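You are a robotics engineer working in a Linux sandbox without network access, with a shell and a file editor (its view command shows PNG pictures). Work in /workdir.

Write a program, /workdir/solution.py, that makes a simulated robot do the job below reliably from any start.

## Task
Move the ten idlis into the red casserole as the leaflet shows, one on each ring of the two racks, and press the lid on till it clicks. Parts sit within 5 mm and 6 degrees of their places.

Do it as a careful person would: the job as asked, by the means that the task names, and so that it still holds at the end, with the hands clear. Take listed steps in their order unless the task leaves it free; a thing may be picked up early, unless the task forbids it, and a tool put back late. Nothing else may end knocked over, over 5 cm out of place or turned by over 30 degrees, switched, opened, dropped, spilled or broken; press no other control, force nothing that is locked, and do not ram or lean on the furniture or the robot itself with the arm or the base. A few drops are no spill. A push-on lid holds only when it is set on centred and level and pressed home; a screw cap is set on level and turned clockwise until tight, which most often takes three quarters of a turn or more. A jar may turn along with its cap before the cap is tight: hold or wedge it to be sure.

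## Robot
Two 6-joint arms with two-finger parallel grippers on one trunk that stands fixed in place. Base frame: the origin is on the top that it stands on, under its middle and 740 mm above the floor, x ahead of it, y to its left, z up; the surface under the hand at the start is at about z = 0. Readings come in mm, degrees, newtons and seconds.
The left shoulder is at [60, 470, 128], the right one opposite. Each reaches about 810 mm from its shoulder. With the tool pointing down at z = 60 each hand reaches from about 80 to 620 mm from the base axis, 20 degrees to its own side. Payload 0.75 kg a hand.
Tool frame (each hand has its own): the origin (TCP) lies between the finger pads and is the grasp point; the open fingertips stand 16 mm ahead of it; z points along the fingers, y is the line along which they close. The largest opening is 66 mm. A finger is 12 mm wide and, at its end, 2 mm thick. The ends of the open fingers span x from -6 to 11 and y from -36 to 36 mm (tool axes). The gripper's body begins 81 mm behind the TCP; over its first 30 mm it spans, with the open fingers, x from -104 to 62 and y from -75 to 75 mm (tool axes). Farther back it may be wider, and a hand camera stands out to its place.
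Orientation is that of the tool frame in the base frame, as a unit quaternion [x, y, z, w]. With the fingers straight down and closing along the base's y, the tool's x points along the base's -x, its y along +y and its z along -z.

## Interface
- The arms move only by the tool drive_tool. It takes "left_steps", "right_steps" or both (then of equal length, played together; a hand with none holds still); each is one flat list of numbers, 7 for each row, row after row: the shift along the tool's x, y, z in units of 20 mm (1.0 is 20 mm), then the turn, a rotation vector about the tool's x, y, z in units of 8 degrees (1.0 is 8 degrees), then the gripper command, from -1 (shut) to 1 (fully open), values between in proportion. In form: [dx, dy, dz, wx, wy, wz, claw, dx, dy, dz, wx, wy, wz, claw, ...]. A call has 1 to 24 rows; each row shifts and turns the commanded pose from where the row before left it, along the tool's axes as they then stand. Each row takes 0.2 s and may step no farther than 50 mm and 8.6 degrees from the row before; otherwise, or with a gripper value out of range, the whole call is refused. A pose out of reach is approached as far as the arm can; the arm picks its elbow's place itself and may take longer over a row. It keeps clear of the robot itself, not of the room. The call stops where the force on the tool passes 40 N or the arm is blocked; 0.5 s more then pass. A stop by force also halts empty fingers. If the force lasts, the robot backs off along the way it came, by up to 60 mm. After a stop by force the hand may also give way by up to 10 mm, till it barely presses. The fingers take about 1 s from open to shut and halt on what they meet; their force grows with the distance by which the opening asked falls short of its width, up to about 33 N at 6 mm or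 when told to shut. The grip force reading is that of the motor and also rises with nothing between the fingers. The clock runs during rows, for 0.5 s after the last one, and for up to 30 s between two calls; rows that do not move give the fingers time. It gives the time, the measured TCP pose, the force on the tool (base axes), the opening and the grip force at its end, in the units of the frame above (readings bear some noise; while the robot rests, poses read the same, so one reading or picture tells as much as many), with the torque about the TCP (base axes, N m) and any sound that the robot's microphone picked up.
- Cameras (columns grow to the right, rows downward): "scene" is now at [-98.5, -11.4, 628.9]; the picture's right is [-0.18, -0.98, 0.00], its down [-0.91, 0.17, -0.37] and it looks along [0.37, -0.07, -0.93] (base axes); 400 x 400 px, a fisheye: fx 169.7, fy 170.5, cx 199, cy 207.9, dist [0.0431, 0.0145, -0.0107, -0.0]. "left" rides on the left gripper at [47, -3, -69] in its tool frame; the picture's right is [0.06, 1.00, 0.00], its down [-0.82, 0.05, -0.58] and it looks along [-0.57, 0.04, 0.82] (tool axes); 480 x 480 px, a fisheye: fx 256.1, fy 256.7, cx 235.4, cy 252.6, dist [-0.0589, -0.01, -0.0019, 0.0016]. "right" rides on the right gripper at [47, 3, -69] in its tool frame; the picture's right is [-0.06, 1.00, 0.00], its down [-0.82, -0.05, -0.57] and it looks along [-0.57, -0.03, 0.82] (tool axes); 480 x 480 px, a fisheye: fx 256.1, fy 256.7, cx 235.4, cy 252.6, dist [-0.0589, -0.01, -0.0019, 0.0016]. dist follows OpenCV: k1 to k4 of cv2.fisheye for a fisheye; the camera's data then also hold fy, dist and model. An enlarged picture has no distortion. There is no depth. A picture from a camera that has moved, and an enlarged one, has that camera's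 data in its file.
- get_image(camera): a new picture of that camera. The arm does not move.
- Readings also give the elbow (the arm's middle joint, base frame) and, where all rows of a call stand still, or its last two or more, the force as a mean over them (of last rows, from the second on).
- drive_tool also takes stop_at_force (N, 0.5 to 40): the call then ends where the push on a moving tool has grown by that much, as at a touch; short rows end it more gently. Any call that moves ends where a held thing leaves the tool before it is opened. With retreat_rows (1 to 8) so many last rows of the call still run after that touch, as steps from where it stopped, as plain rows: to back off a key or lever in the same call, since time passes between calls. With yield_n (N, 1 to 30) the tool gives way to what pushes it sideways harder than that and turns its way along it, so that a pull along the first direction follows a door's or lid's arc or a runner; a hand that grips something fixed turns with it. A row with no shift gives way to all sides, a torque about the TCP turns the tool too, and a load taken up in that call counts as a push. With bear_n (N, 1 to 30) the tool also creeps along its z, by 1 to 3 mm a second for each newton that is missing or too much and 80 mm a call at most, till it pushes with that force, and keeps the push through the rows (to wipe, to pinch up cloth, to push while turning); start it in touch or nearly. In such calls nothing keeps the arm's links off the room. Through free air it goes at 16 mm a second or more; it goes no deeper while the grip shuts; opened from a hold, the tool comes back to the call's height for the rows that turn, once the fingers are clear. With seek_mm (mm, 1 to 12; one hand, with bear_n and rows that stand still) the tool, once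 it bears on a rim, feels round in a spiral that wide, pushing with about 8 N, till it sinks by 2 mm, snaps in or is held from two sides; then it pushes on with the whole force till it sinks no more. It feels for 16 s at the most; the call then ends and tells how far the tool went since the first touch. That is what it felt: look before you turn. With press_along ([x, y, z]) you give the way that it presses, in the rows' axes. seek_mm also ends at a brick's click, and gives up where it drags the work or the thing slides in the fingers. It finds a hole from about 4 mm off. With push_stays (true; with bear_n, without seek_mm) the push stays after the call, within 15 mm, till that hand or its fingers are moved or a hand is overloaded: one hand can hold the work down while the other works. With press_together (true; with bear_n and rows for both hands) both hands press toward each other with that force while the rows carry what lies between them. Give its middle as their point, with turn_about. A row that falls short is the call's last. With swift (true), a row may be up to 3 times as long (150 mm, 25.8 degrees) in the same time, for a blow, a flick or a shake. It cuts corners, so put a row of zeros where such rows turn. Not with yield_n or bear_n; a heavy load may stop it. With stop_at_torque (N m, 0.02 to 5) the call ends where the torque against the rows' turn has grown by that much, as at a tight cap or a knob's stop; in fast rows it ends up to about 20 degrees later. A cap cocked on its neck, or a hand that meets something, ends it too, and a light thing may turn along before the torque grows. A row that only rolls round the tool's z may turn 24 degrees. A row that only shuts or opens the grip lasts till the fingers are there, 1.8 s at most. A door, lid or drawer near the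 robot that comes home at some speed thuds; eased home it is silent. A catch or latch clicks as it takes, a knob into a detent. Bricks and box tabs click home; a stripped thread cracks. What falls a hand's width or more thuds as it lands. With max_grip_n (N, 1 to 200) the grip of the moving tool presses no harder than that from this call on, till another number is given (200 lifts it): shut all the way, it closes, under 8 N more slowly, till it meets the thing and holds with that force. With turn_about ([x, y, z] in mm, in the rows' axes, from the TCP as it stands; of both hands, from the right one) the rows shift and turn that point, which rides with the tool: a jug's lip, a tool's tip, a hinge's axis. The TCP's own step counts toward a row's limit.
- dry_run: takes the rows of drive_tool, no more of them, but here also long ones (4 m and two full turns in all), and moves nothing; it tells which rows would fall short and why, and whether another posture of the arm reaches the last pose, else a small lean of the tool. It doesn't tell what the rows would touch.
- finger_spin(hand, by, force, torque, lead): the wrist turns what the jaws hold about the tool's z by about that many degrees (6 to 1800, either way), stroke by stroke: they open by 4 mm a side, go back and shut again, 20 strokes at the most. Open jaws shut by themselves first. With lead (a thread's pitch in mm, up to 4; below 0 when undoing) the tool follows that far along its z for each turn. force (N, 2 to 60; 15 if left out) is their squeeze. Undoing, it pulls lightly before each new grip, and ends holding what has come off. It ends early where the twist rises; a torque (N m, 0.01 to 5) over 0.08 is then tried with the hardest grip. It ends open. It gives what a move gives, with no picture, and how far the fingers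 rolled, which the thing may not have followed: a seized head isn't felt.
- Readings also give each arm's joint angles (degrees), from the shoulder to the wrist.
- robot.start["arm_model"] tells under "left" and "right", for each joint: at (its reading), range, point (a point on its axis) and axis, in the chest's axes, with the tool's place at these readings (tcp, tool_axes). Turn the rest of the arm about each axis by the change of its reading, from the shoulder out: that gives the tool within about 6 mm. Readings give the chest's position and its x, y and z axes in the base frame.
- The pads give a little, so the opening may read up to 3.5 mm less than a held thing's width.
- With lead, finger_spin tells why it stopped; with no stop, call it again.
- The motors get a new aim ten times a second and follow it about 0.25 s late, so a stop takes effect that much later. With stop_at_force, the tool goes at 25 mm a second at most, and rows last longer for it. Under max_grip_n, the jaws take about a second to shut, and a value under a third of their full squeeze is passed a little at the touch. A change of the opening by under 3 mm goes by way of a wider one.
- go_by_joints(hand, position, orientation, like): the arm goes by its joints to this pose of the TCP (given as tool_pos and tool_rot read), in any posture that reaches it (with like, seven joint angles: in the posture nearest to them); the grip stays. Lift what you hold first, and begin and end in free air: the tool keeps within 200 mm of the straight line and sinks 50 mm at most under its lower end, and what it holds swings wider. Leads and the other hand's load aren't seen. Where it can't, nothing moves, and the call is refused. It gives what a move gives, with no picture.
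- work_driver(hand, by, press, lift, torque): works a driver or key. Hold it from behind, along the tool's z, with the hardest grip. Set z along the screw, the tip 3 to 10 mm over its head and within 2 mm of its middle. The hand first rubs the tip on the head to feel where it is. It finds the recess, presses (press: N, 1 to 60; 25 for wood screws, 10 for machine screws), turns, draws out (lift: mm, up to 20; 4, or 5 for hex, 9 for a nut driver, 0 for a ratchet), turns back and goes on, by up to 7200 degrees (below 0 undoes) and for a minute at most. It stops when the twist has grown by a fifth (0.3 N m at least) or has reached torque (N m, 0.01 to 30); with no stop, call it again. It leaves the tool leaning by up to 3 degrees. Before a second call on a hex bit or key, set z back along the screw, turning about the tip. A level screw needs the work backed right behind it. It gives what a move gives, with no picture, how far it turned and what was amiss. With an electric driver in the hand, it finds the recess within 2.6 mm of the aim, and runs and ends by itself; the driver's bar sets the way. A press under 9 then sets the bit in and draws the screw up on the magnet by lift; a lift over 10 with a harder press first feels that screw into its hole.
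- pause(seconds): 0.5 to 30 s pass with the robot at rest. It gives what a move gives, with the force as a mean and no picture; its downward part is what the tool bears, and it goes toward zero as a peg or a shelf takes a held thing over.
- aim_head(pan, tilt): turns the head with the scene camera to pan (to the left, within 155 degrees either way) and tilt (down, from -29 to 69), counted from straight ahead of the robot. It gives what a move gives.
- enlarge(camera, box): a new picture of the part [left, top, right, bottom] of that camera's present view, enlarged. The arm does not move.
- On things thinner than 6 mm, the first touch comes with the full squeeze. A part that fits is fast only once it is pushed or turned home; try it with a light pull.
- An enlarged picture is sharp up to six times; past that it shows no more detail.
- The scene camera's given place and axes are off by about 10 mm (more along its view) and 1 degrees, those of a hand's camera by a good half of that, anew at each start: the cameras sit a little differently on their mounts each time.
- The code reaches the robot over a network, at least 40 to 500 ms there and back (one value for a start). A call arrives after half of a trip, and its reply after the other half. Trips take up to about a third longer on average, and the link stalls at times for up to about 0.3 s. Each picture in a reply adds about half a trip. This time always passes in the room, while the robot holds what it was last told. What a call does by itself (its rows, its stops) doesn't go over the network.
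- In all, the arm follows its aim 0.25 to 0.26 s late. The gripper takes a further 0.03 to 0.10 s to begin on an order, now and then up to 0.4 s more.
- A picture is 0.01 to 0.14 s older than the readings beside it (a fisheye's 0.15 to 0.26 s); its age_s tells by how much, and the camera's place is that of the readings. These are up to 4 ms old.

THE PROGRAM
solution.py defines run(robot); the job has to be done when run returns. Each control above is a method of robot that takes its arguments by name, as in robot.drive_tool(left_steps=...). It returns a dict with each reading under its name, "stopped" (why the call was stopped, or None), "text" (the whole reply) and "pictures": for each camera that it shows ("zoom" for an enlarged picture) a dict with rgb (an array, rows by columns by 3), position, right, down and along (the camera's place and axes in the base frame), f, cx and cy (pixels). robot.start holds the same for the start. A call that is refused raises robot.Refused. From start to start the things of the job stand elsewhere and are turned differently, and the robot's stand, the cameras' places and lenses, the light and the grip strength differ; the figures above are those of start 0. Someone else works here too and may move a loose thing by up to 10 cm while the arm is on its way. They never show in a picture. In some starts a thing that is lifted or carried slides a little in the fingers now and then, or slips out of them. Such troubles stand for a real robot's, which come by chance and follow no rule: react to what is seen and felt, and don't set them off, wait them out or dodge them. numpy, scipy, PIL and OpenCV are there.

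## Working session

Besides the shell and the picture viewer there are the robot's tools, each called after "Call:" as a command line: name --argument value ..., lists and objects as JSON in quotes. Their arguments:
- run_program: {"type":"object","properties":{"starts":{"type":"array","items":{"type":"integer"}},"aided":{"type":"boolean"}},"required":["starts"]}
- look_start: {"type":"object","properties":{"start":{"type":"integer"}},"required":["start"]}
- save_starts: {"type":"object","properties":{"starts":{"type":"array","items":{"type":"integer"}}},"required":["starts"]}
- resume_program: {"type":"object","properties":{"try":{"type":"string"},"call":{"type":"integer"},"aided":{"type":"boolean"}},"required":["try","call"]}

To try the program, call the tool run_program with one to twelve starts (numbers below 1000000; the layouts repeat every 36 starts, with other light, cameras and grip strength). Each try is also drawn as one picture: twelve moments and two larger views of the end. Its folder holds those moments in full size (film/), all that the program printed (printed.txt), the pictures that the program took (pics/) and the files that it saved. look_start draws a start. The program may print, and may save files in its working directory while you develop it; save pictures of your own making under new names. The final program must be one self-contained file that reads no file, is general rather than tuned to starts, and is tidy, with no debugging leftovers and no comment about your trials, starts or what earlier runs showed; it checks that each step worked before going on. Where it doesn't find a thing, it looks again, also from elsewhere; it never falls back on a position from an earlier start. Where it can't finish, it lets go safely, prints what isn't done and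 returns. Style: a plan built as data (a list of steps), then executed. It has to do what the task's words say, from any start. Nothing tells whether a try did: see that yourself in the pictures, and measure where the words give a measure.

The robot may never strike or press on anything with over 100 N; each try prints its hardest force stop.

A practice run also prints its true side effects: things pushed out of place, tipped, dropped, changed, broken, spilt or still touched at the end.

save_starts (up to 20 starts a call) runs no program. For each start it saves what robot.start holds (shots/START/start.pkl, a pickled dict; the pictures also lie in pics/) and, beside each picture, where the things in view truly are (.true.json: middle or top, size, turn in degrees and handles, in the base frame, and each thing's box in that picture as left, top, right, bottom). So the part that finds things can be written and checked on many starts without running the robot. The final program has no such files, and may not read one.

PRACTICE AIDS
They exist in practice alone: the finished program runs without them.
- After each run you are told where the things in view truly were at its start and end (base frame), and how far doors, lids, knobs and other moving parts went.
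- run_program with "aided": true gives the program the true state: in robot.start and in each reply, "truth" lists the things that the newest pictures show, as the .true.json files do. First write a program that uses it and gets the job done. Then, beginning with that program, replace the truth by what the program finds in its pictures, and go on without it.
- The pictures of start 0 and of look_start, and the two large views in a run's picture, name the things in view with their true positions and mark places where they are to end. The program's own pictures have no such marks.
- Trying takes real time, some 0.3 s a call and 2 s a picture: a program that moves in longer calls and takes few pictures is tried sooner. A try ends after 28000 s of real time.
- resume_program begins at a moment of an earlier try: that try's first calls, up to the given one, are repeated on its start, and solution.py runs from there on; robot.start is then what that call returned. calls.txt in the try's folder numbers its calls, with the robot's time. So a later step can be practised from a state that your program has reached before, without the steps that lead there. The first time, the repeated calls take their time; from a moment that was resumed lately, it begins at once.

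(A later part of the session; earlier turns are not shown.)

```bash
cd /workdir && cat src/hand.py src/sight.py src/fallen.py
```

```text
# ---------------------------------------------------------------- moving a hand

JOINT_GRAIN = np.array([0.04, 0.05, 0.06, 0.12, 0.1, 0.3])
FULL_OPENING = 66.0
FINGERTIPS = frame([4, 0, 16])
GUARD_FORCE = 18.0  # a descent ends where it meets this much


def in_rows(start, poses):
    """The poses, with more in between where one lies farther from the last than a row may step."""
    for pose in poses:
        change = change_between(start, pose)
        count = 1 + int(max(np.linalg.norm(change[:3]) / 48, np.linalg.norm(change[3:]) / 8.4))
        yield from (nudged(start, change * (row + 1) / count) for row in range(count))
        start = pose


class Lag:
    """How far each joint stays behind its command: a sag, and a friction that opposes the way it last moved."""

    def __init__(self):
        self.mean = np.zeros((6, 3))  # beyond the usual: sag, friction, and what holds only near the last place
        self.doubt = np.tile(np.diag([0.15, 0.08, 0.2])**2, (6, 1, 1))
        self.joints = np.zeros(6)

    def mix(self, joints, ways):
        return np.c_[np.ones(6), ways, np.exp(-abs(joints - self.joints) / 3)]

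    def ahead(self, joints, ways):
        reach = UPPER_ARM * np.sin(np.radians(joints[1] + UPPER_ARM_SLANT)) + FOREARM * np.sin(np.radians(joints[1:3].sum()))
        sag = np.array([0, -0.15 - 0.0018 * reach, -0.6, 0, 0, 0])
        friction = np.array([0.12, 0.05 + 0.0016 * reach, 0.45, 0.1, 0.2, 0.16])
        return sag + ways * friction + (self.mix(joints, ways) * self.mean).sum(axis=1)

    def learn(self, joints, ways, lags, told):
        """Takes in the lags found after a move, for the joints that it tells of."""
        miss, fade = lags - self.ahead(joints, ways), self.mix(joints, np.ones(6))
        self.joints, self.mean = joints, self.mean * fade
        self.doubt *= fade[:, :, None] * fade[:, None]
        self.doubt[:, 2, 2] += 0.2**2 * (1 - fade[:, 2]**2)
        self.doubt += np.diag([0.01, 0.02, 0.05])**2
        mix = self.mix(joints, ways) * told[:, None]
        spread = np.einsum("jab,jb->ja", self.doubt, mix)
        gain = spread / ((spread * mix).sum(axis=1, keepdims=True) + 0.03**2)
        self.mean += gain * miss.clip(-1, 1)[:, None]
        self.doubt -= gain[:, :, None] * spread[:, None]


class Hand:
    """One arm with its camera. Its poses are true ones: the readings, corrected by what the cameras have shown."""
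    error_spread = np.array([1.5, 1, 1.5, 3, 2, 2.5, 0.4, 0.4, 0.4])

    def __init__(self, robot, side):
        self.robot, self.side = robot, side
        self.errors = np.zeros(9)   # of the six joints' readings, then of the camera's aim
        self.ways = np.zeros(6)     # the way each joint last moved
        self.lag = Lag()
        self.opening = FULL_OPENING
        self.held = self.hold = None  # the thing in the fingers and its pose in the tool frame
        self.sounds = []
        self.note(robot.start)
        self.command, self.in_step = self.reading, False  # in step: the command is known exactly
        self.mount = self.given_mount = np.linalg.inv(self.reading) @ View(robot.start["pictures"][side]).pose
        self.rest = frame(SHOULDER[side] * [1, 1, 0] + [240, 0, 240], tool_axes(0))

    def note(self, reply):
        axes = Rotation.from_quat(reply[self.side + "_tool_rot"]).as_matrix()
        self.reading = frame(reply[self.side + "_tool_pos"], axes)
        self.width, self.posture = reply[self.side + "_grip_width"], list(reply[self.side + "_joint angles"])
        if reply.get("heard"):
            self.sounds.append(str(reply["heard"]))

    @property
    def pose(self):
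        return pose_for(self.side, joints_for(self.side, self.reading) + self.errors[:6])

    def grips(self, kind):
        return -8 < self.width - kind.grasp_width < 5

    def true_mount(self, errors):
        return nudged(FINGERTIPS, np.r_[0, 0, 0, errors[6:]]) @ np.linalg.inv(FINGERTIPS) @ self.mount

    def true_camera(self, reported, errors):
        joints = joints_for(self.side, reported @ np.linalg.inv(self.given_mount))
        return pose_for(self.side, joints + errors[:6]) @ self.true_mount(errors)

    def look(self):
        view = View(self.robot.get_image(camera=self.side)["pictures"][self.side], self)
        self.place_view(view)
        return view

    def place_view(self, view):
        """Gives a view its true pose and marks what the fingers and the rim of the lens hide in it."""
        view.pose = self.true_camera(view.reported, self.errors)
        view.tool = view.pose @ np.linalg.inv(self.true_mount(self.errors))
        rows, columns = np.indices(view.clear.shape)
        view.clear = np.float32(np.hypot(columns - view.middle[0], rows - view.middle[1]) < view.focal[0])
        for finger in finger_points(self.width - 1.5):
            view.hide(carry(view.tool, finger))

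    def start_afresh(self, reading):
        """Goes by the joints to a pose in free air, so that the command is known exactly again."""
        self.note(self.robot.go_by_joints(hand=self.side, position=reading[:3, 3].tolist(), like=self.posture,
                                          orientation=Rotation.from_matrix(reading[:3, :3]).as_quat().tolist()))
        self.command, self.ways, self.lag, self.in_step = reading, np.zeros(6), Lag(), True

    def drive(self, commands, **options):
        """Plays poses, as the motors count them, with the present opening."""
        commands = list(in_rows(self.command, commands))
        for first in range(0, len(commands), 24):
            chunk = np.array(commands[first:first + 24])
            before = np.concatenate([[self.command], chunk[:-1]])
            steps = change_between(before, chunk).reshape(-1, 2, 3) @ before[:, :3, :3] / [[20], [8]]
            rows = np.c_[steps.reshape(-1, 6), np.full(len(chunk), 2 * self.opening / FULL_OPENING - 1)]
            reply = self.robot.drive_tool(**{self.side + "_steps": rows.ravel().tolist()}, **options)
            self.note(reply)
            self.command = chunk[-1]
            if reply["stopped"] or np.linalg.norm(self.command[:3, 3] - self.reading[:3, 3]) > 50:
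                self.command, self.in_step = self.reading, False
                raise Trouble(f"the {self.side} arm was held up ({reply['stopped'] or 'it fell short'})")
        return reply

    def move(self, *waypoints, step=35.0, learn=True, **options):
        """Goes through the waypoints, leading each joint by its lag and resting briefly at each."""
        first, joints, commands, run = self.pose, joints_for(self.side, self.reading), [], np.zeros(6)
        for start, end in zip((first, *waypoints), waypoints):
            for aim in joints_for(self.side, sweep(self.side, start, end, step)) - self.errors[:6]:
                ways = np.where(abs(aim - joints) > JOINT_GRAIN, np.sign(aim - joints), self.ways)
                run = np.where(ways == self.ways, run, 0) + ways * (aim - joints)
                joints, self.ways = aim, ways
                commands.append(pose_for(self.side, aim + self.lag.ahead(aim, ways)))
            commands.append(commands[-1])
        reply = self.drive(commands, **options)
        if learn and self.in_step:
            joints = joints_for(self.side, self.reading)
            lags = joints_for(self.side, self.command) - joints
            LAGS.append((self.side, joints, self.ways, run, lags, self.lag.ahead(joints, self.ways), self.held and self.held.name, np.linalg.norm((self.pose - first)[:3, 3])))
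            self.lag.learn(joints, self.ways, lags, run > JOINT_GRAIN)
        return reply

    def settle(self, target, aside):
        """Comes down to the target, ready to stop at a touch, and trims the command until the tool rests there."""
        guard, high = {"stop_at_force": GUARD_FORCE}, False
        for allowed in aside + 0.35 * np.arange(6):
            self.move(target, step=12, **guard)
            miss = (self.pose - target)[:3, 3]
            LOG("   settle", self.side, target[2, 3], miss)
            if np.hypot(*miss[:2]) < allowed and abs(miss[2]) < 1.5 * allowed:
                return
            if high and miss[2] > 5:
                break
            guard, high = {}, miss[2] > 5
        self.in_step = False
        raise Trouble(f"the {self.side} hand does not come to rest at its place")

    def lower(self, target, stages):
        """Settles at each (height, tolerance) above the target. The last step may touch, so it is not trimmed."""
        for height, aside in stages:
            self.settle(raised(target, height), aside)
        self.move(target, step=4, learn=False, stop_at_force=GUARD_FORCE)
        LOG("   final", self.side, target[2, 3], (self.pose - target)[:3, 3])
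        if (self.pose - target)[2, 3] > 5:
            raise Trouble(f"the {self.side} hand does not get down to its place")

    def press(self, force):
        self.in_step = False
        self.drive([self.command] * 12, bear_n=force, press_along=(-self.pose[2, :3]).tolist())

    def back_off(self, height):
        """Rises by the readings, as a press leaves the command at an unknown depth."""
        top = self.pose[2, 3] + height
        for _ in range(8):
            if self.pose[2, 3] < top:
                self.command = self.reading
                self.move(raised(self.pose, 30))
        self.start_afresh(self.reading)

    def set_opening(self, opening, **options):
        self.opening = opening
        self.drive([self.command] * 2, **options)


# ---------------------------------------------------------------- finding things

LEAFLET_WIDTH, LEAFLET_DEPTH, LEAFLET_HEIGHT = 420.0, 193.0, 265.0
TABLE, TABLE_HALF = frame([400, -130, 0]), 820.0
ROUGH = np.array([15, 15, 8, 1.5, 1.5, 20])
LEVEL = np.array([15, 15, 2, 0.3, 0.3, 20])
FLAT = np.array([15, 15, 0.3, 0.3, 0.3, 20])
UPRIGHT = np.array([15, 15, 8, 0.3, 0.3, 20])
SEATED = np.array([4, 4, 2, 0.4, 0.4, 3])
ASKEW = np.array([15, 15, 15, 10, 10, 20])


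class Head:
    """The scene camera. It gives one sharp view of the table, stitched from enlarged parts."""
    PARTS = ([195, 110, 355, 270], [60, 120, 205, 265], [140, 180, 260, 300], [140, 110, 260, 230])
    error_spread = np.array([10, 10, 12, 1, 1, 1])

    def __init__(self, robot):
        self.robot, self.errors, self.whole = robot, np.zeros(6), None

    def aim(self):
        self.robot.aim_head(pan=0, tilt=55)
        self.whole = View(self.robot.get_image(camera="scene")["pictures"]["scene"])

    def true_camera(self, reported, errors):
        return nudged(reported, errors)

    def look_at(self, pose):
        x, y = self.whole.project(pose[:3, 3]).round().astype(int).tolist()
        return View(self.robot.enlarge(camera="scene", box=[x - 70, y - 70, x + 70, y + 70])["pictures"]["zoom"], self)

    def look(self):
        focal, size, middle = 480.0, (1400, 800), np.array([620.0, 400.0])
        rgb, filled = np.zeros(size[::-1] + (3,), np.float32), np.zeros(size[::-1], bool)
        for box in self.PARTS:
            part = self.robot.enlarge(camera="scene", box=box)["pictures"]["zoom"]
            grow = focal / part["f"]
            warp = np.c_[grow * np.eye(2), middle - grow * np.array([part["cx"], part["cy"]])]
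            piece = cv2.warpAffine(np.float32(part["rgb"]), warp, size, flags=cv2.INTER_CUBIC,
                                   borderMode=cv2.BORDER_REPLICATE)
            covered = cv2.warpAffine(np.ones(np.shape(part["rgb"])[:2], np.float32), warp, size) > 0.99
            if (covered & filled).any():
                piece *= rgb[covered & filled].mean(axis=0) / piece[covered & filled].mean(axis=0)
            rgb[covered], filled = piece[covered], filled | covered
        view = View(dict(part, rgb=rgb, f=focal, cx=middle[0], cy=middle[1]), self)
        view.clear = np.float32(filled)
        return view


def knob_kind(view, pose):
    """Tells the racks, by their red or black knobs, from the steamer plates with their grey posts."""
    knob = colours_on(view, pose, np.vstack([circle(radius, z, 12) for radius in (2, 6) for z in (10, 18, 26)]))
    face = colours_on(view, pose, circle(40, 3, 24))
    if not len(knob) or not len(face):
        return None
    if np.percentile(redness(knob), 75) > 0.25:
        return LARGE_RACK
    return SMALL_RACK if np.percentile(knob.mean(axis=1), 25) < 0.42 * np.median(face) else PLATE


def has_pale_knob(view, lid):
    knob = colours_on(view, lid, circle(12, KNOB_TOP[2], 12))
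    return len(knob) > 5 and np.percentile(redness(knob), 80) < 0.15


def looks_like(view, kind, pose):
    """Whether the colours within a fitted outline suit the kind."""
    if kind in (*RACKS, PLATE):
        return knob_kind(view, pose) is kind
    inside = colours_on(view, pose, circle(0.6 * kind.radius, kind.profile[0][1], 36))
    if len(inside) < 6:
        return False
    if kind is IDLI:
        return np.median(inside) > 60 and np.median(redness(inside)) < 0.12
    return (np.median(redness(inside)) > 0.2) == (kind is LID)


def clear_fit(view, kind, guess, slack):
    """A fit that leaves no doubt, or None. An idli may lean on something."""
    fit = fit_outline(view, kind, guess, slack, reach=4 + kind.radius / 12)
    if kind is IDLI and 0.4 < fit.matched < 0.8:
        leaning = fit_outline(view, kind, guess, ASKEW)
        fit = leaning if leaning.matched > 0.87 else fit
    return fit if fit.matched > (0.75 if kind is IDLI else 0.5) else None


def faint_fit(view, kind, guess, slack):
    """The same for an idli on a rack: its outline is faint, and a bare ring differs only by its dark holes."""
    fit = fit_outline(view, kind, guess, slack)
    pixels, scale = view.flat_pixels(raised(fit.pose, 16), 19, 1.0)
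    dents = cv2.morphologyEx(np.log(view.read(view.layer(kind.tint), pixels) + 8), cv2.MORPH_BLACKHAT, np.ones((5, 5)))
    dents = dents[(np.hypot(*np.meshgrid(scale, scale)) < 19) & view.shows(pixels)]
    return fit if fit.matched > 0.38 and len(dents) > 300 and np.percentile(dents, 98) < 0.07 else None


def find_things(view, kind, around, half, count, slack, fit_with=clear_fit, hints=()):
    """Fits of up to count things of a kind within half of a pose, the clearest first."""
    fits = [fit_with(view, kind, guess, slack) for guess in (*find_round(view, kind, around, half, count + 5), *hints)
            if kind is IDLI or looks_like(view, kind, guess)]
    fits = [fit for fit in fits if fit and fit.shown > 0.45 and looks_like(view, kind, fit.pose)]
    distinct = []
    for fit in sorted(fits, key=lambda fit: -fit.matched * np.sqrt(fit.shown)):
        if all(apart(fit.pose, other.pose) > kind.radius for other in distinct):
            distinct.append(fit)
    return distinct[:count]


def seek_askew(view, kind, around, reach=70, steepest=18):
    """The pose of a rack or the lid that may lie askew and raised within reach of a place, or None."""
    leans = np.vstack([circle(tilt, count=1 + tilt // 3) for tilt in range(0, steepest + 1, 18)])
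    planes = [nudged(level(around, height), np.r_[0, 0, 0, lean]) for height in (8, 35, 62, 90) for lean in leans]
    if kind is LID:
        fits = [fit_outline(view, LID, guess, ASKEW * 2, reach=20)
                for plane in planes for guess in find_round(view, LID, plane, reach, 1)]
        fits = [fit_outline(view, LID, fit.pose, ASKEW) for fit in fits]
        fits = [fit for fit in fits if fit.shown > 0.45 and fit.matched > 0.86 and has_pale_knob(view, fit.pose)]
    else:
        fits = sorted((fit_rack(view, plane, ASKEW, reach) for plane in planes), key=lambda fit: -fit.shown * fit.matched)[:3]
        for _ in range(2):
            fits = [fit_rack(view, fit.pose, ASKEW, reach=10) for fit in fits]
        fits = [fit for fit in fits if len(bare_rings(fit)) > 1 and knob_kind(view, fit.pose) is kind]
    LOG("   askew", kind.name, [(round(fit.shown, 2), round(fit.matched, 2)) for fit in sorted(fits, key=lambda fit: -fit.shown * fit.matched)[:3]])
    return max(fits, key=lambda fit: fit.shown * fit.matched).pose if fits else None


def centred_on(rack, idlis):
    """The pose of a rack with no bare ring, shifted a little and turned so that its rings lie under its five idlis."""
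    places = carry(np.linalg.inv(rack), [idli.pose[:3, 3] for idli in idlis])
    middle = np.clip(places.mean(axis=0), -2.5, 2.5) * [1, 1, 0]
    ways = unit(places[:, :2] - middle[:2]) @ [1, 1j]
    LOG("   pentagon", middle, np.angle((ways**5).sum(), deg=True) / 5)
    return rack @ frame(middle, turn("z", np.angle((ways**5).sum(), deg=True) / 5))


def slid(view, kind, pose, height):
    """A pose slid along the camera's line of sight to a height."""
    sight = carry(pose, [0, 0, kind.profile[0][1]]) - view.eye
    return frame(sight * (height - pose[2, 3]) / sight[2]) @ pose


def stood(view, kind, pose, height):
    return level(slid(view, kind, pose, height), height)


def find_leaflet(view):
    """The pose of the standing leaflet, from where its light front meets the dark table."""
    half, layer = LEAFLET_WIDTH / 2, np.log(cv2.GaussianBlur(view.layer(BRIGHT), (0, 0), 1.0) + 8)
    along, up = np.linspace(-half + 15, half - 15, 24), np.linspace(10, 70, 6)
    edges = np.array([(y, 0) for y in along] + [(y, z) for y in (-half, half) for z in up])
    inward = np.array([(0, 1)] * len(along) + [(y, 0) for y in (1, -1) for _ in up])

    def front(points):
        y, z = points.T
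        return np.c_[(z / LEAFLET_HEIGHT - 1) * LEAFLET_DEPTH / 2, y, z]

    places = np.dstack(np.meshgrid(np.arange(500, 760, 5), np.arange(-380, 120, 5), [0])).reshape(-1, 1, 3)
    best = (0.0, None)
    for yaw in range(-12, 13, 2):
        inner, outer = (view.read(layer, view.project(places + front(edges + 5 * way * inward) @ turn("z", yaw).T))
                        for way in (1, -1))
        score = np.clip(inner - outer, 0, 0.6).mean(axis=1)
        if score.max() > best[0]:
            best = (score.max(), frame(places[score.argmax(), 0], turn("z", yaw)))
    return best[1] if best[0] > 0.25 else None


# ---------------------------------------------------------------- an idli that has fallen into the casserole

IDLI_HALVES = np.array([26.8, 26.8, 12.2])
IDLI_SKIN = IDLI_HALVES * np.vstack([circle(np.cos(angle), np.sin(angle), 12) for angle in np.radians(range(-90, 91, 22))])
LEANS = np.vstack([circle(tilt, count=count) for tilt, count in ((0, 1), (25, 6), (45, 12), (66, 15), (88, 20))])[:, :2]


def come_to_rest(guesses, face, others):
    """For each guess (x, y and two of lean), the pose of the middle of an idli that rests on a face or on other idlis."""
    axes = Rotation.from_rotvec(np.c_[guesses[:, 2:], np.zeros(len(guesses))], degrees=True).as_matrix()
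    x, y, z = np.moveaxis(np.float32(axes @ IDLI_SKIN.T), 1, 0)
    ground = np.zeros_like(z)
    for other in others:
        middle = carry(np.linalg.inv(face) @ other.pose, IDLI.grasp_point)
        within = 1 - ((x + guesses[:, :1] - middle[0])**2 + (y + guesses[:, 1:2] - middle[1])**2) / IDLI_HALVES[0]**2
        ground = np.maximum(ground, (within > 0) * (middle[2] + IDLI_HALVES[2] * np.sqrt(abs(within))))
    return face @ frame(np.c_[guesses[:, :2], (ground - z).max(axis=1)], axes)


def edges_and_holes(view, blur):
    """For each pixel, the way in which the picture darkens, and how thick small dark spots lie there."""
    grey = np.log(view.layer(IDLI.tint) + 8)
    spots = np.float32(cv2.morphologyEx(grey, cv2.MORPH_BLACKHAT, np.ones((5, 5))) > 0.08)
    falls = [-ndimage.gaussian_filter(grey, blur, order) for order in ((0, 1), (1, 0))]
    return np.dstack([*falls, cv2.GaussianBlur(spots, (0, 0), 2.5)]) * view.clear[..., None]


def evidence(view, layers, poses, count):
    """How much of an idli's outline a picture bears out at each pose, and how much it could, in pixels."""
    axes, middles = poses[:, :3, :3], poses[:, None, :3, 3]
    sight = unit(((view.eye - middles) @ axes)[:, 0] / IDLI_HALVES)
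    first = unit(np.cross(sight, [0.6, 0.8, 0]))
    rim = circle(1, count=count)[:, :2] @ np.stack([first, np.cross(first, sight)], axis=1) * IDLI_HALVES
    pixels = view.project(middles + rim @ axes.swapaxes(1, 2))
    along, middle = np.roll(pixels, -1, 1) - np.roll(pixels, 1, 1), pixels.mean(axis=1, keepdims=True)
    length, fall = np.linalg.norm(along, axis=2), view.read(layers, pixels)[..., :2]
    steep, facing = np.linalg.norm(fall, axis=2), (unit(fall) * unit(along)[..., ::-1]) @ [1, -1]
    edge = facing**6 * steep / (steep + 0.012) * np.where(facing > 0, 1, 0.5)
    holes = view.read(layers, middle + (pixels - middle) * np.resize([0.7, 0.35], count)[:, None])[..., 2]
    return (length * (edge - 2 * holes)).sum(axis=1), (length * (1 + view.shows(pixels)) / 2).sum(axis=1)


def seek_fallen(views, face, others, bare):
    """The pose of the middle of one more idli on a rack's face, beside the others and the bare rings; or None."""
    for view, other in itertools.product(views, others):
        view.hide(carry(other.pose, IDLI_SKIN * 1.08 + IDLI.grasp_point))
    coarse, fine = ([(view, edges_and_holes(view, blur)) for view in views] for blur in (1.5, 0.8))

    def merit(guesses, pictures, count):
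        poses = come_to_rest(guesses, face, others)
        found, possible = np.sum([evidence(*picture, poses, count) for picture in pictures], axis=0)
        is_ring = (np.linalg.norm(guesses[:, None, :2] - bare[:, :2], axis=2) < 7).any(axis=1)
        return found / possible - 0.002 * np.hypot(*guesses[:, 2:].T).clip(0, 30) - 0.1 * is_ring

    places = np.array([place for place in itertools.product(np.arange(-98, 99, 3.5), repeat=2) if np.hypot(*place) < 99])
    guesses = np.array([np.c_[places, np.tile(lean, (len(places), 1))] for lean in LEANS])
    merits = np.concatenate([merit(leaning, coarse, 20) for leaning in guesses])
    guesses, steps = guesses.reshape(-1, 4), np.array(list(itertools.product((0, -1, 1), repeat=4)))
    best, highest = None, 0.5
    for _ in range(10):
        guess = guesses[merits.argmax()]
        merits[np.linalg.norm((guesses - guess) / [9, 9, 60, 60], axis=1) < 1] = -np.inf
        for size in (1, 1, 1, 0.6, 0.6, 0.3, 0.3):
            tried = guess + size * steps * [1.6, 1.6, 12, 12]
            guess = tried[merit(tried, coarse if size == 1 else fine, 48).argmax()]
        if merit(guess[None], fine, 48)[0] > highest:
            best, highest = come_to_rest(guess[None], face, others)[0], merit(guess[None], fine, 48)[0]
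    LOG("   fallen", highest, best is not None and (best[:3, 3], tilt_of(best)))
    return best
```

```bash
cd /workdir && cat src/calib.py src/world.py src/plan.py
```

```text
# ---------------------------------------------------------------- calibration

FINGER_EDGES = [((-1, 33, 16), (-10.3, 33, -34), 14), ((0.5, 33, 16), (7.5, 33, 16), 6),
                ((8.75, 35, 16), (15.6, 45.2, -14), 14)]


def find_mount(hand, views):
    """The camera's pose on the gripper, from the edges of the open fingers in the mean of its pictures."""
    points = np.vstack([np.linspace(start, end, count + 1)[1:] for start, end, count in FINGER_EDGES])
    ahead = points + np.vstack([np.tile(0.1 * unit(np.subtract(end, start)), (count, 1))
                                for start, end, count in FINGER_EDGES])
    points, ahead = (np.vstack([half, half * [1, -1, 1]]) for half in (points, ahead))
    edge_of = np.repeat(np.arange(6), 2 * [count for *_, count in FINGER_EDGES])
    view = copy.copy(views[0])
    view.pose, view.clear = hand.given_mount, np.ones_like(view.clear)
    darkness = -np.sqrt(np.mean([other.rgb.mean(axis=2) for other in views], axis=0).clip(0))
    pixels = view.project(points)
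    across = unit(view.project(ahead) - pixels)[:, ::-1] * [1, -1]
    middles = view.project(np.c_[np.full(len(points), 4), 34 * np.sign(points[:, 1]), np.zeros(len(points))])
    across *= np.sign(((pixels - middles) * across).sum(axis=1))[:, None]

    blurred = cv2.GaussianBlur(darkness, (0, 0), 1.0)

    def contrast(pixels, width):
        return np.clip(view.read(blurred, pixels - width * across) - view.read(blurred, pixels + width * across), -1, 1.5)

    def refined(pose):
        for reach in (5.0, 3.5, 2.5):
            pixels = view.project(carry(pose, points))
            offset, _ = find_edges(view, darkness, pixels, across, reach)
            marks = Marks(points, pixels + offset[:, None] * across, across)
            pose = solve_pose(view, pose, marks, np.eye(4), np.array([20, 20, 20, 0.3, 0.3, 0.3]), 0.5)
        shown = contrast(view.project(carry(pose, points)), 2).clip(0)
        return np.sqrt(np.bincount(edge_of, shown) / np.bincount(edge_of)), pose

    shifts = np.moveaxis(np.mgrid[-21:22:1.2, -12:13:1.2, -27:28:1.5], 0, -1)
    scores = np.array([contrast(view.project(points + sheet.reshape(-1, 1, 3)), 3).mean(axis=1) for sheet in shifts])
    scores = scores.reshape(shifts.shape[:3])
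    peaks = scores == ndimage.maximum_filter(scores, 3)
    fits = [refined(frame(shift)) for shift in shifts[peaks][np.argsort(-scores[peaks])[:12]]]
    clarity, pose = max(fits, key=lambda fit: fit[0].mean() + fit[0].min())
    LOG("mount", hand.side, pose[:3, 3], 10 * clarity, np.array([10 * c.mean() for c, p in fits if np.linalg.norm((p - pose)[:3, 3]) > 3]))
    if clarity.min() < 0.5:
        raise Trouble(f"the {hand.side} camera does not show the fingertips clearly")
    return frame(FINGERTIPS[:3, 3] - carry(pose, FINGERTIPS[:3, 3])) @ hand.given_mount


def adjust(cameras, sightings, footing):
    """Finds the errors of the arms and cameras, and the things' places, under which all pictures agree.

    A sighting is (view, thing, marks); footing gives the height at which a thing rests and its doubt."""
    things = list(dict.fromkeys(thing for _, thing, _ in sightings))
    sizes = [len(camera.errors) for camera in cameras] + [6] * len(things)
    part = {owner: np.arange(end - size, end) for owner, size, end in zip(cameras + things, sizes, np.cumsum(sizes))}
    for softness in (16, 8, 4, 2, 1, 1):
        off, spread, probes = np.zeros(sum(sizes)), np.ones(sum(sizes)), {}
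        for camera in cameras:
            off[part[camera]], spread[part[camera]] = camera.errors, camera.error_spread
        for thing in things:
            height, doubt = footing(thing)
            off[part[thing]] = change_between(level(thing.pose, height), thing.pose)
            spread[part[thing]] = [50, 50, doubt, 0.1, 0.1, 5 if thing.kind in RACKS else 0.1]
        normal, pull = np.diag(1 / spread**2), off / spread**2
        for view, thing, marks in sightings:
            camera = view.camera
            if view not in probes:
                view.pose = camera.true_camera(view.reported, camera.errors)
                tried = camera.errors + 0.01 * np.eye(len(camera.errors))
                probes[view] = view.pose @ np.linalg.inv([camera.true_camera(view.reported, e) for e in tried])
            misses, slopes = marks.misses(view, thing.pose), marks.slopes(view, thing.pose)
            slopes = np.c_[slopes @ change_between(thing.pose, probes[view] @ thing.pose).T / 0.01, slopes]
            weighted = slopes.T * trust(misses, 0.6 * softness) * softness**2 * 12 / len(misses)
            both = np.r_[part[camera], part[thing]]
            normal[np.ix_(both, both)] += weighted @ slopes
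            pull[both] += weighted @ misses
        step = -np.linalg.solve(normal, pull)
        for camera in cameras:
            camera.errors = camera.errors + step[part[camera]]
        for thing in things:
            thing.pose = nudged(thing.pose, step[part[thing]])


# ---------------------------------------------------------------- what is where

ON_RING = 3.2  # how far from a ring's middle an idli may be seen and still count as on it


class World:
    """The robot and all that it knows of the things on the table. A thing in a hand is not among them."""

    def __init__(self, robot):
        self.head = Head(robot)
        self.hands = [Hand(robot, side) for side in SHOULDER]
        self.things, self.leaflet = [], None
        self.low, self.high = np.array([130.0, -500.0]), np.array([700.0, 520.0])  # the table, as far as it is known
        self.casserole_in_head = None  # where the head camera last saw it
        self.most_idlis = 0            # that were known at one time
        self.calibrated = False

    def every(self, *kinds):
        return [thing for thing in self.things if thing.kind in kinds]

    def the(self, kind):
        if not self.every(kind):
            raise Trouble(f"the {kind.name} is not to be seen")
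        return self.every(kind)[0]

    def inside(self, thing):
        """Whether a thing lies in or on the casserole."""
        return thing.kind is not CASSEROLE and any(apart(thing.pose, pot.pose) < 113 for pot in self.every(CASSEROLE))

    def outside(self, *kinds):
        return [thing for thing in self.every(*kinds) if not self.inside(thing)]

    def racks_inside(self):
        return sorted(filter(self.inside, self.every(*RACKS)), key=lambda rack: rack.pose[2, 3])

    def seat(self, kind):
        return level(self.the(CASSEROLE).pose, self.the(CASSEROLE).pose[2, 3] + SEAT_HEIGHT[kind])

    def round_casserole(self, radius):
        return [frame(pot.pose[:3, 3] + radius * turn("z", way)[:, 0])
                for pot in self.every(CASSEROLE) for way in (0, -55, 55, -110, 110, 180)]

    def load_of(self, rack):
        """The idlis that lie on a rack, on its rings or not."""
        return [idli for idli in self.every(IDLI)
                if apart(idli.pose, rack.pose) < 100 and -5 < (idli.pose - rack.pose)[2, 3] < 36]

    def off_ring(self, idli, rack):
        x, y, z = (carry(rack.pose, RINGS) - idli.pose[:3, 3]).T
        return max(np.hypot(x, y).min(), abs(z).min() - 2)

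    def astray(self, rack):
        return [idli for idli in self.load_of(rack) if self.off_ring(idli, rack) > 10]

    # ---- what the plan's steps are to bring about

    def is_calibrated(self):
        return self.calibrated

    def is_seated(self, kind):
        for thing in filter(self.inside, self.every(kind)):
            if kind in RACKS and self.bears(kind, 1):
                return True
            return (apart(thing.pose, self.seat(kind)) < 5 and abs(thing.pose - self.seat(kind))[2, 3] < 6
                    and tilt_of(thing.pose) < 3 and (kind is LID or abs(wrap(heading_of(thing.pose), 72)) < 4))
        return False

    def bears(self, kind, count):
        return sum(self.off_ring(idli, rack) < ON_RING
                   for rack in self.every(kind) for idli in self.load_of(rack)) >= count

    def has_clicked(self):
        return any("snap" in sound or "click" in sound for hand in self.hands for sound in hand.sounds)

    # ---- taking in pictures

    def footing(self, thing):
        """The height at which a thing is likely to rest, and how far that is in doubt."""
        gap = min([apart(thing.pose, plate.pose) for plate in self.every(PLATE)], default=np.inf)
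        if thing.kind is not IDLI or gap > 125:
            return 0.0, 0.4
        return (5.0, 1.0) if gap < 85 else (2.0, 3.0)

    def rested(self, view, thing):
        """A pose from a hand's view, drawn toward the thing's footing unless it clearly rests at another height."""
        height, doubt = self.footing(thing)
        off = thing.pose[2, 3] - height
        return slid(view, thing.kind, thing.pose, height + off * (1 if abs(off) > 5 or doubt > 2 else 0.25))

    def relocate(self, thing, pose):
        """Notes a thing's new pose; whatever lies in or on it goes along."""
        load = self.load_of(thing) if thing.kind in RACKS else []
        if thing.kind is CASSEROLE:
            load = list(filter(self.inside, self.things))
        change = pose @ np.linalg.inv(thing.pose)
        for moved in (thing, *load):
            moved.pose = change @ moved.pose

    def is_mirage(self, thing):
        """Whether what looks like an idli is a knob, a rack's ring or a picture on the leaflet."""
        if thing.kind is not IDLI:
            return False
        x, y, _ = carry(np.linalg.inv(self.leaflet), thing.pose[:3, 3]) if self.leaflet is not None else (0, np.inf, 0)
        return (x > -LEAFLET_DEPTH / 2 and abs(y) < LEAFLET_WIDTH / 2
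                or any(apart(thing.pose, other.pose) < other.kind.radius for other in self.outside(LID, *RACKS)))

    def survey(self, view):
        """Takes the things outside the casserole from the head's view. Those that it cannot see are remembered."""
        leaflet = find_leaflet(view)
        self.leaflet = self.leaflet if leaflet is None else leaflet
        for kind, total in COUNTS.items():
            known = self.outside(kind)
            held = [hand for hand in self.hands if hand.held and hand.held.kind is kind]
            count = max(total - len(held) - len(self.every(kind)) + len(known), 0)
            fits = find_things(view, kind, TABLE, TABLE_HALF, count + 2, LEVEL if self.calibrated else ROUGH)
            found = [Thing(kind, stood(view, kind, fit.pose, self.footing(Thing(kind, fit.pose))[0])) for fit in fits]
            found = [thing for thing in found if not self.inside(thing) and not self.is_mirage(thing)]
            if kind is CASSEROLE and found:
                self.casserole_in_head = found[0].pose
                for thing in known:
                    self.relocate(thing, found[0].pose)
            unseen = [old for old in known if all(apart(old.pose, thing.pose) > kind.radius for thing in found)]
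            self.things = [thing for thing in self.things if thing not in known] + (found + unseen)[:count]
        places = [thing.pose[:2, 3] for thing in self.things]
        self.low[1], self.high = np.min([self.low, *places], axis=0)[1], np.max([self.high, *places], axis=0)
        LOG("survey", dict(Counter(thing.name for thing in self.things)), len(found), len(unseen))

    def note(self, found, trusted=()):
        """Gives the known things for those that a view shows. A trusted one keeps its pose unless it shows far off."""
        seen = []
        for thing in found:
            known = [old for old in self.every(thing.kind) if old not in seen
                     and (COUNTS[old.kind] == 1 or np.linalg.norm((old.pose - thing.pose)[:3, 3]) < old.kind.radius + 4)]
            if not known:
                self.things.append(thing)
            elif known[0] not in trusted or apart(known[0].pose, thing.pose) > 6:
                self.relocate(known[0], thing.pose)
            seen.append(known[0] if known else thing)
        return seen

    def take_in(self, view, kind, around, half):
        """Notes the things of a kind that a hand's view shows near a place, and gives them."""
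        found = []
        for fit in find_things(view, kind, around, half, min(COUNTS[kind], 6), UPRIGHT):
            thing = Thing(kind, self.rested(view, Thing(kind, fit.pose)))
            LOG("   saw", kind.name, round(fit.shown, 2), round(fit.matched, 2), fit.pose[:3, 3], OFF(self.head.robot, kind, thing.pose))
            doubtful = self.is_mirage(thing) or self.inside(thing) or fit.shown < 0.8 and apart(thing.pose, around) > 30
            if kind is not IDLI or not doubtful:
                found.append(thing)
        return self.note(found)

    def locate(self, view, thing):
        """Corrects a thing's pose by a hand's view of its place. If it is not there, it is forgotten."""
        if thing.kind in RACKS:
            fit = fit_rack(view, thing.pose, ASKEW, reach=30)
            pose = fit.pose if len(bare_rings(fit)) > 2 else seek_askew(view, thing.kind, thing.pose)
            LOG("   rack", round(fit.shown * fit.matched * 150), bare_rings(fit), fit.pose[:3, 3], tilt_of(fit.pose), OFF(self.head.robot, thing.kind, fit.pose))
            if pose is not None:
                return self.relocate(thing, pose)
        elif thing.kind is IDLI and self.inside(thing):
            if thing in self.look_over_rack(view, thing):
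                return
            raise Trouble("the idli is not to be seen at its place on the rack")
        elif thing in self.take_in(view, thing.kind, thing.pose, 110):
            return
        if thing.kind is not CASSEROLE:
            self.things.remove(thing)
        raise Trouble(f"the {thing.name} is not where it was")

    def look_into(self, view):
        """Notes the casserole's place, and the lid or else the top rack and its idlis, from a view from above."""
        if not self.outside(LID) and self.take_in(view, LID, self.seat(LID), 110):
            return
        self.things = [thing for thing in self.things if thing.kind is not LID or not self.inside(thing)]
        self.locate(view, self.the(CASSEROLE))
        for kind in RACKS:
            pose = None if self.every(kind) else seek_askew(view, kind, self.the(CASSEROLE).pose)
            if pose is not None:
                self.things.append(Thing(kind, pose))
        if self.racks_inside() and self.is_seated(self.racks_inside()[-1].kind):
            self.look_over_rack(view)

    def follow_rack(self, view, rack, reaches=(0,)):
        """Corrects a seated rack's pose by its holes, and gives the numbers of its bare rings."""
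        prior = level(rack.pose, self.seat(rack.kind)[2, 3])
        fit = max((fit_rack(view, prior, SEATED, reach) for reach in reaches), key=lambda fit: fit.matched)
        LOG("   ring", round(fit.shown * fit.matched * 150), bare_rings(fit), change_between(rack.pose, fit.pose), OFF(self.head.robot, rack.kind, fit.pose))
        if bare_rings(fit):
            self.relocate(rack, fit.pose)
        return bare_rings(fit)

    def look_over_rack(self, view, nearest=None):
        """Notes the idlis on the top rack and gives those in view. Only one right below the hand shows exactly."""
        rack = self.racks_inside()[-1]
        bare = self.follow_rack(view, rack, (0,) if nearest else (0, 6))
        face, covered = raised(rack.pose, RACK_THICKNESS), frame(np.delete(carry(rack.pose, RINGS), bare, axis=0))
        found = [Thing(IDLI, fit.pose) for fit in find_things(view, IDLI, face, 90, 6, FLAT, faint_fit, covered)]
        if not nearest and not bare and len(found) == len(RINGS):
            self.relocate(rack, centred_on(rack.pose, found))
        LOG("   found", np.array([self.off_ring(idli, rack) for idli in found]))
        seen = self.note(found, [idli for idli in self.load_of(rack) if idli is not nearest])
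        for idli in self.load_of(rack):
            hidden = any(apart(idli.pose, ring) < 10 for ring in covered)
            if idli not in seen and (not hidden or any(apart(idli.pose, other.pose) < 45 for other in seen)):
                self.things.remove(idli)
        LOG("tier", rack.name, bare, len(seen), np.array([self.off_ring(idli, rack) for idli in self.load_of(rack)]))
        return seen

    def casserole_moved(self):
        """Whether the head camera shows the casserole at another place than it last did."""
        before, view = self.casserole_in_head, self.head.look_at(raised(self.casserole_in_head, 60))
        fit = fit_outline(view, CASSEROLE, before, SEATED * [1, 1, 0.2, 0.2, 0.2, 1], reach=4)
        LOG("   glance", round(fit.matched, 2), apart(fit.pose, before))
        if fit.matched > 0.35 and apart(fit.pose, before) < 3:
            return False
        return any(apart(stood(view, CASSEROLE, fit.pose, 0), before) > 6
                   for fit in find_things(view, CASSEROLE, before, 130, 1, LEVEL))

    # ---- calibration

    def sightings(self, view, things, doubt, turned):
        """The marks of those things that are near a camera, each sought within doubt of its place."""
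        found, by_hand = [], view.camera is not self.head
        for thing in things:
            if by_hand and apart(thing.pose, view.pose) > (200 if doubt > 30 else 330):
                continue
            if by_hand and thing.kind in RACKS:
                fit = fit_rack(view, thing.pose, ROUGH * [2, 2, 2, 4, 4, 1], reach=doubt)
                if fit.shown * fit.matched > 0.4:
                    if thing not in turned:
                        turned.add(thing)
                        thing.pose = frame(thing.pose[:3, 3], turn("z", heading_of(fit.pose)))
                    fifths = round((heading_of(fit.pose) - heading_of(thing.pose)) / 72)
                    found.append((view, thing, fit.marks._replace(points=fit.marks.points @ turn("z", 72 * fifths).T)))
            else:
                found += [(view, thing, fit.marks)
                          for fit in find_things(view, thing.kind, thing.pose, doubt, 1, ROUGH * [1, 1, 2, 2, 2, 1])]
        return found

    def calibrate(self, overview, views):
        """Works out how the arms' readings and the cameras are off, from views of things that have not moved."""
        before = [copy.copy(thing) for thing in self.things]
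        self.things = []
        self.survey(overview)
        steady = [thing for thing in self.every(IDLI, CASSEROLE, LID, *RACKS)
                  if any(old.kind is thing.kind and apart(old.pose, thing.pose) < 4 for old in before)]
        for hand in self.hands:
            own = [view for view in views if view.camera is hand]
            if len(own) < 3:
                raise Trouble(f"the {hand.side} hand has too few things to look at")
            hand.mount = find_mount(hand, own)
        turned = set()
        for doubt in (48, 20, 10):
            for view in views:
                view.camera.place_view(view)
            sightings = [seen for view in (*views, overview) for seen in self.sightings(view, steady, doubt, turned)]
            adjust([self.head, *self.hands], sightings, self.footing)
        for hand in self.hands:
            misses = [np.median(abs(marks.misses(view, thing.pose)))
                      for view, thing, marks in sightings if view.camera is hand]
            LOG("calib", hand.side, len(steady), len(misses), np.median(misses), np.max(misses), hand.errors)
            if len(misses) < 4 or np.median(misses) > 0.8 or abs(hand.errors[6:]).max() > 2:
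                raise Trouble(f"the {hand.side} camera's pictures do not agree")
        overview.pose = self.head.true_camera(overview.reported, self.head.errors)
        self.things, self.calibrated = [], True
        self.survey(overview)


# ---------------------------------------------------------------- keeping clear

def box_points(xs, ys, zs):
    grid = [np.linspace(low, high, 2 + int((high - low) / 22)) for low, high in (xs, ys, zs)]
    points = np.stack(np.meshgrid(*grid), axis=-1).reshape(-1, 3)
    on_faces = np.isclose(points, [xs[0], ys[0], zs[0]]) | np.isclose(points, [xs[1], ys[1], zs[1]])
    return points[on_faces.sum(axis=1) >= 2]


GRIPPER_BODY = np.vstack([box_points((40, 64), (-12, 12), (-100, -58)), box_points((-30, 30), (-75, 75), (-111, -81)),
                          box_points((-104, -35), (-24, 24), (-140, -81)),
                          *[circle(45, z, 10) for z in (-140, -175, -210, -245)]])
ROBOT_SOLIDS = [(0, 0, 0, 52, 0, 700)] + [(x, y, 0, 103, 0, 200) for x, y, _ in SHOULDER.values()]
FOOT_RADIUS = 121.0  # of the plate that each arm stands on, with some room to spare
JOINT_LOW, JOINT_HIGH = np.array([-122, -100, 32, -152, 12, -174]), np.array([122, 69, 170, 152, 125, 174])
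JOINT_SPARE = np.array([2, 1.5, 6, 3, 2, 4])  # kept free when a pose is chosen, as the hand never gets there exactly


def within_reach(hand, poses, spare=0):
    joints = joints_for(hand.side, poses) - hand.errors[:6]
    tip = poses[..., :2, 3] - SHOULDER[hand.side][:2]
    spans = np.linalg.norm([tip, tip - 110 * poses[..., :2, 2]], axis=-1).max(axis=0)
    return ((joints > JOINT_LOW + spare) & (joints < JOINT_HIGH - spare)).all(axis=-1) & (spans > 150)


def gaps(world, poses, points, leave_out=None, within=60):
    """For each pose, how near the points that ride on it come to each obstacle; one column an obstacle."""
    x, y, z = np.moveaxis(np.float32(poses[:, :3, :3] @ points.T + poses[:, :3, 3:]), 1, 0)
    solids = ROBOT_SOLIDS + [(*thing.pose[:2, 3], inner, outer, thing.pose[2, 3] + bottom, thing.pose[2, 3] + top)
                             for thing in world.things if thing is not leave_out
                             for inner, outer, bottom, top in thing.kind.solids]
    found = [z.min(axis=1) + 6, world.high[0] + 62 - x.max(axis=1), world.high[1] + 110 - y.max(axis=1)]
    west, east, south, north, lowest = x.min(), x.max(), y.min(), y.max(), z.min()
    for middle_x, middle_y, inner, outer, bottom, top in np.float32(solids):
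        if max(west - middle_x, middle_x - east, south - middle_y, middle_y - north, lowest - top + outer) > outer + within:
            continue
        radius = np.hypot(x - middle_x, y - middle_y)
        aside = np.maximum(radius - outer, inner - radius) if inner else radius - outer
        above = np.maximum(z - top, bottom - z)
        outside = np.hypot(np.maximum(aside, 0), np.maximum(above, 0))
        found.append((outside + np.minimum(np.maximum(aside, above), 0)).min(axis=1))
    if world.leaflet is not None:
        x, y, z = np.moveaxis(abs(carry(np.linalg.inv(world.leaflet), np.dstack([x, y, z]))), 2, 0)
        slant = unit(np.array([LEAFLET_HEIGHT, LEAFLET_DEPTH / 2]))
        front, side = slant[0] * x + slant[1] * (z - LEAFLET_HEIGHT), y - LEAFLET_WIDTH / 2
        found.append(np.maximum(front, side).min(axis=1) - 4)
    return np.transpose(found)


def hand_points(opening):
    return np.vstack([GRIPPER_BODY, *finger_points(opening)])


def laden_points(hand):
    load = [carry(hand.hold, hand.held.kind.hull)] if hand.held else []
    return np.vstack([hand_points(hand.width), *load])


def best_pose(world, hand, poses, costs, heights=(0,), leave_out=None, least_gap=1.5):
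    """The cheapest and roomiest of the tool poses that the open hand can take at all these heights above it."""
    poses, costs = poses.reshape(-1, 4, 4), np.broadcast_to(costs, poses.shape[:-2]).ravel()
    stack = np.array([raised(poses, height) for height in heights])
    reached = within_reach(hand, stack, JOINT_SPARE).all(axis=0)
    if not reached.any():
        return None
    room = gaps(world, stack[:, reached].reshape(-1, 4, 4), hand_points(FULL_OPENING), leave_out)
    room = room.reshape(len(heights), reached.sum(), -1).min(axis=0)
    stretch = np.maximum(55 - joints_for(hand.side, poses[reached])[:, 2], 0)
    costs = costs[reached] + stretch / 25 + 3 * np.exp((max(least_gap, 1.5) - room.clip(-9)) / 4).sum(axis=1)
    costs[room.min(axis=1) < least_gap] = np.inf
    return poses[reached][costs.argmin()] if np.isfinite(costs.min()) else None


def passes_over(world, poses, points):
    """Whether the points stay above anything that someone may have slid into their way."""
    x, y, z = np.moveaxis(poses[:, :3, :3] @ points.T + poses[:, :3, 3:], 1, 0)
    return z.min() > 60 and all((z[np.hypot(x - pot.pose[0, 3], y - pot.pose[1, 3]) < 235] > 105).all()
                                for pot in world.every(CASSEROLE))


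def toward_shoulder(hand, pose, distances):
    return frame(np.outer(distances, np.r_[unit(SHOULDER[hand.side][:2] - pose[:2, 3]), 0])) @ pose


def lift_off(world, hand):
    """Waypoints that raise the held thing a little. If it lies against the arm's foot, it is first drawn clear."""
    shoulder, low = frame(SHOULDER[hand.side]), raised(hand.pose, 2)
    overlap = FOOT_RADIUS + hand.held.kind.radius - apart(low @ hand.hold, shoulder)
    if overlap <= 0:
        return [raised(hand.pose, 35)]
    swings = np.arange(-30.0, 31, 3)
    ends = shoulder @ frame(axes=turn("z", swings)) @ np.linalg.inv(shoulder) @ toward_shoulder(hand, low, [-overlap])
    end = ends[(gaps(world, ends, laden_points(hand)).clip(None, 15).sum(axis=1) - abs(swings) / 3).argmax()]
    LOG("   draw", overlap, (end - low)[:3, 3], np.sort(gaps(world, end[None], laden_points(hand))[0])[:4])
    return [low, end, raised(end, 33)]


def way_up(hand, pose, height):
    """Waypoints straight up to a height. Where the arm is too short for that, it draws in for the last part."""
    climb = frame(np.outer(np.linspace(0, max(height - pose[2, 3], 0), 12), [0, 0, 1])) @ pose
    reached = within_reach(hand, climb)
    if reached[-1] or height <= pose[2, 3]:
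        return [climb[-1]]
    drawn = toward_shoulder(hand, climb[-1], np.arange(5, 100, 10))
    return [climb[max(reached.argmin() - 1, 0)], drawn[within_reach(hand, drawn).argmax()]]


def trace(hand, corners):
    return np.concatenate([corners[:1], *(sweep(hand.side, a, b, 20.0) for a, b in zip(corners, corners[1:]))])


def route(world, hand, target):
    """Waypoints of the lowest clear way for the hand and its load: up, and across to the target or above it."""
    start, points = hand.pose, laden_points(hand)
    for margin, wary in ((20, apart(start, target) > 30), (20, False), (10, False), (4, False)):
        for height in range(40, 260, 15):
            up, down = way_up(hand, start, height), way_up(hand, target, height)[::-1]
            across = trace(hand, [up[-1], down[0]])
            if wary and not passes_over(world, across, points):
                continue
            detours = [detour for pose in across[[len(across) // 2, 0, -1]] for detour in
                       (*toward_shoulder(hand, pose, (80, 190)), *(frame([[70, 0, 0], [-90, 0, 0]]) @ pose))]
            for via in ([], *([detour] for detour in detours)):
                corners = [*up, *via, *down]
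                path = trace(hand, corners)
                if not within_reach(hand, path[1:]).all():
                    continue
                clear = gaps(world, path, points).min(axis=1)
                near_ends = [clear[i] - 1 + 0.2 * np.linalg.norm(path[:, :3, 3] - path[i, :3, 3], axis=1) for i in (0, -1)]
                if (clear >= np.clip(np.min(near_ends, axis=0), -3, margin)).all():
                    return corners if height > start[2, 3] else corners[1:]
    raise Trouble(f"the {hand.side} hand finds no clear way")
```

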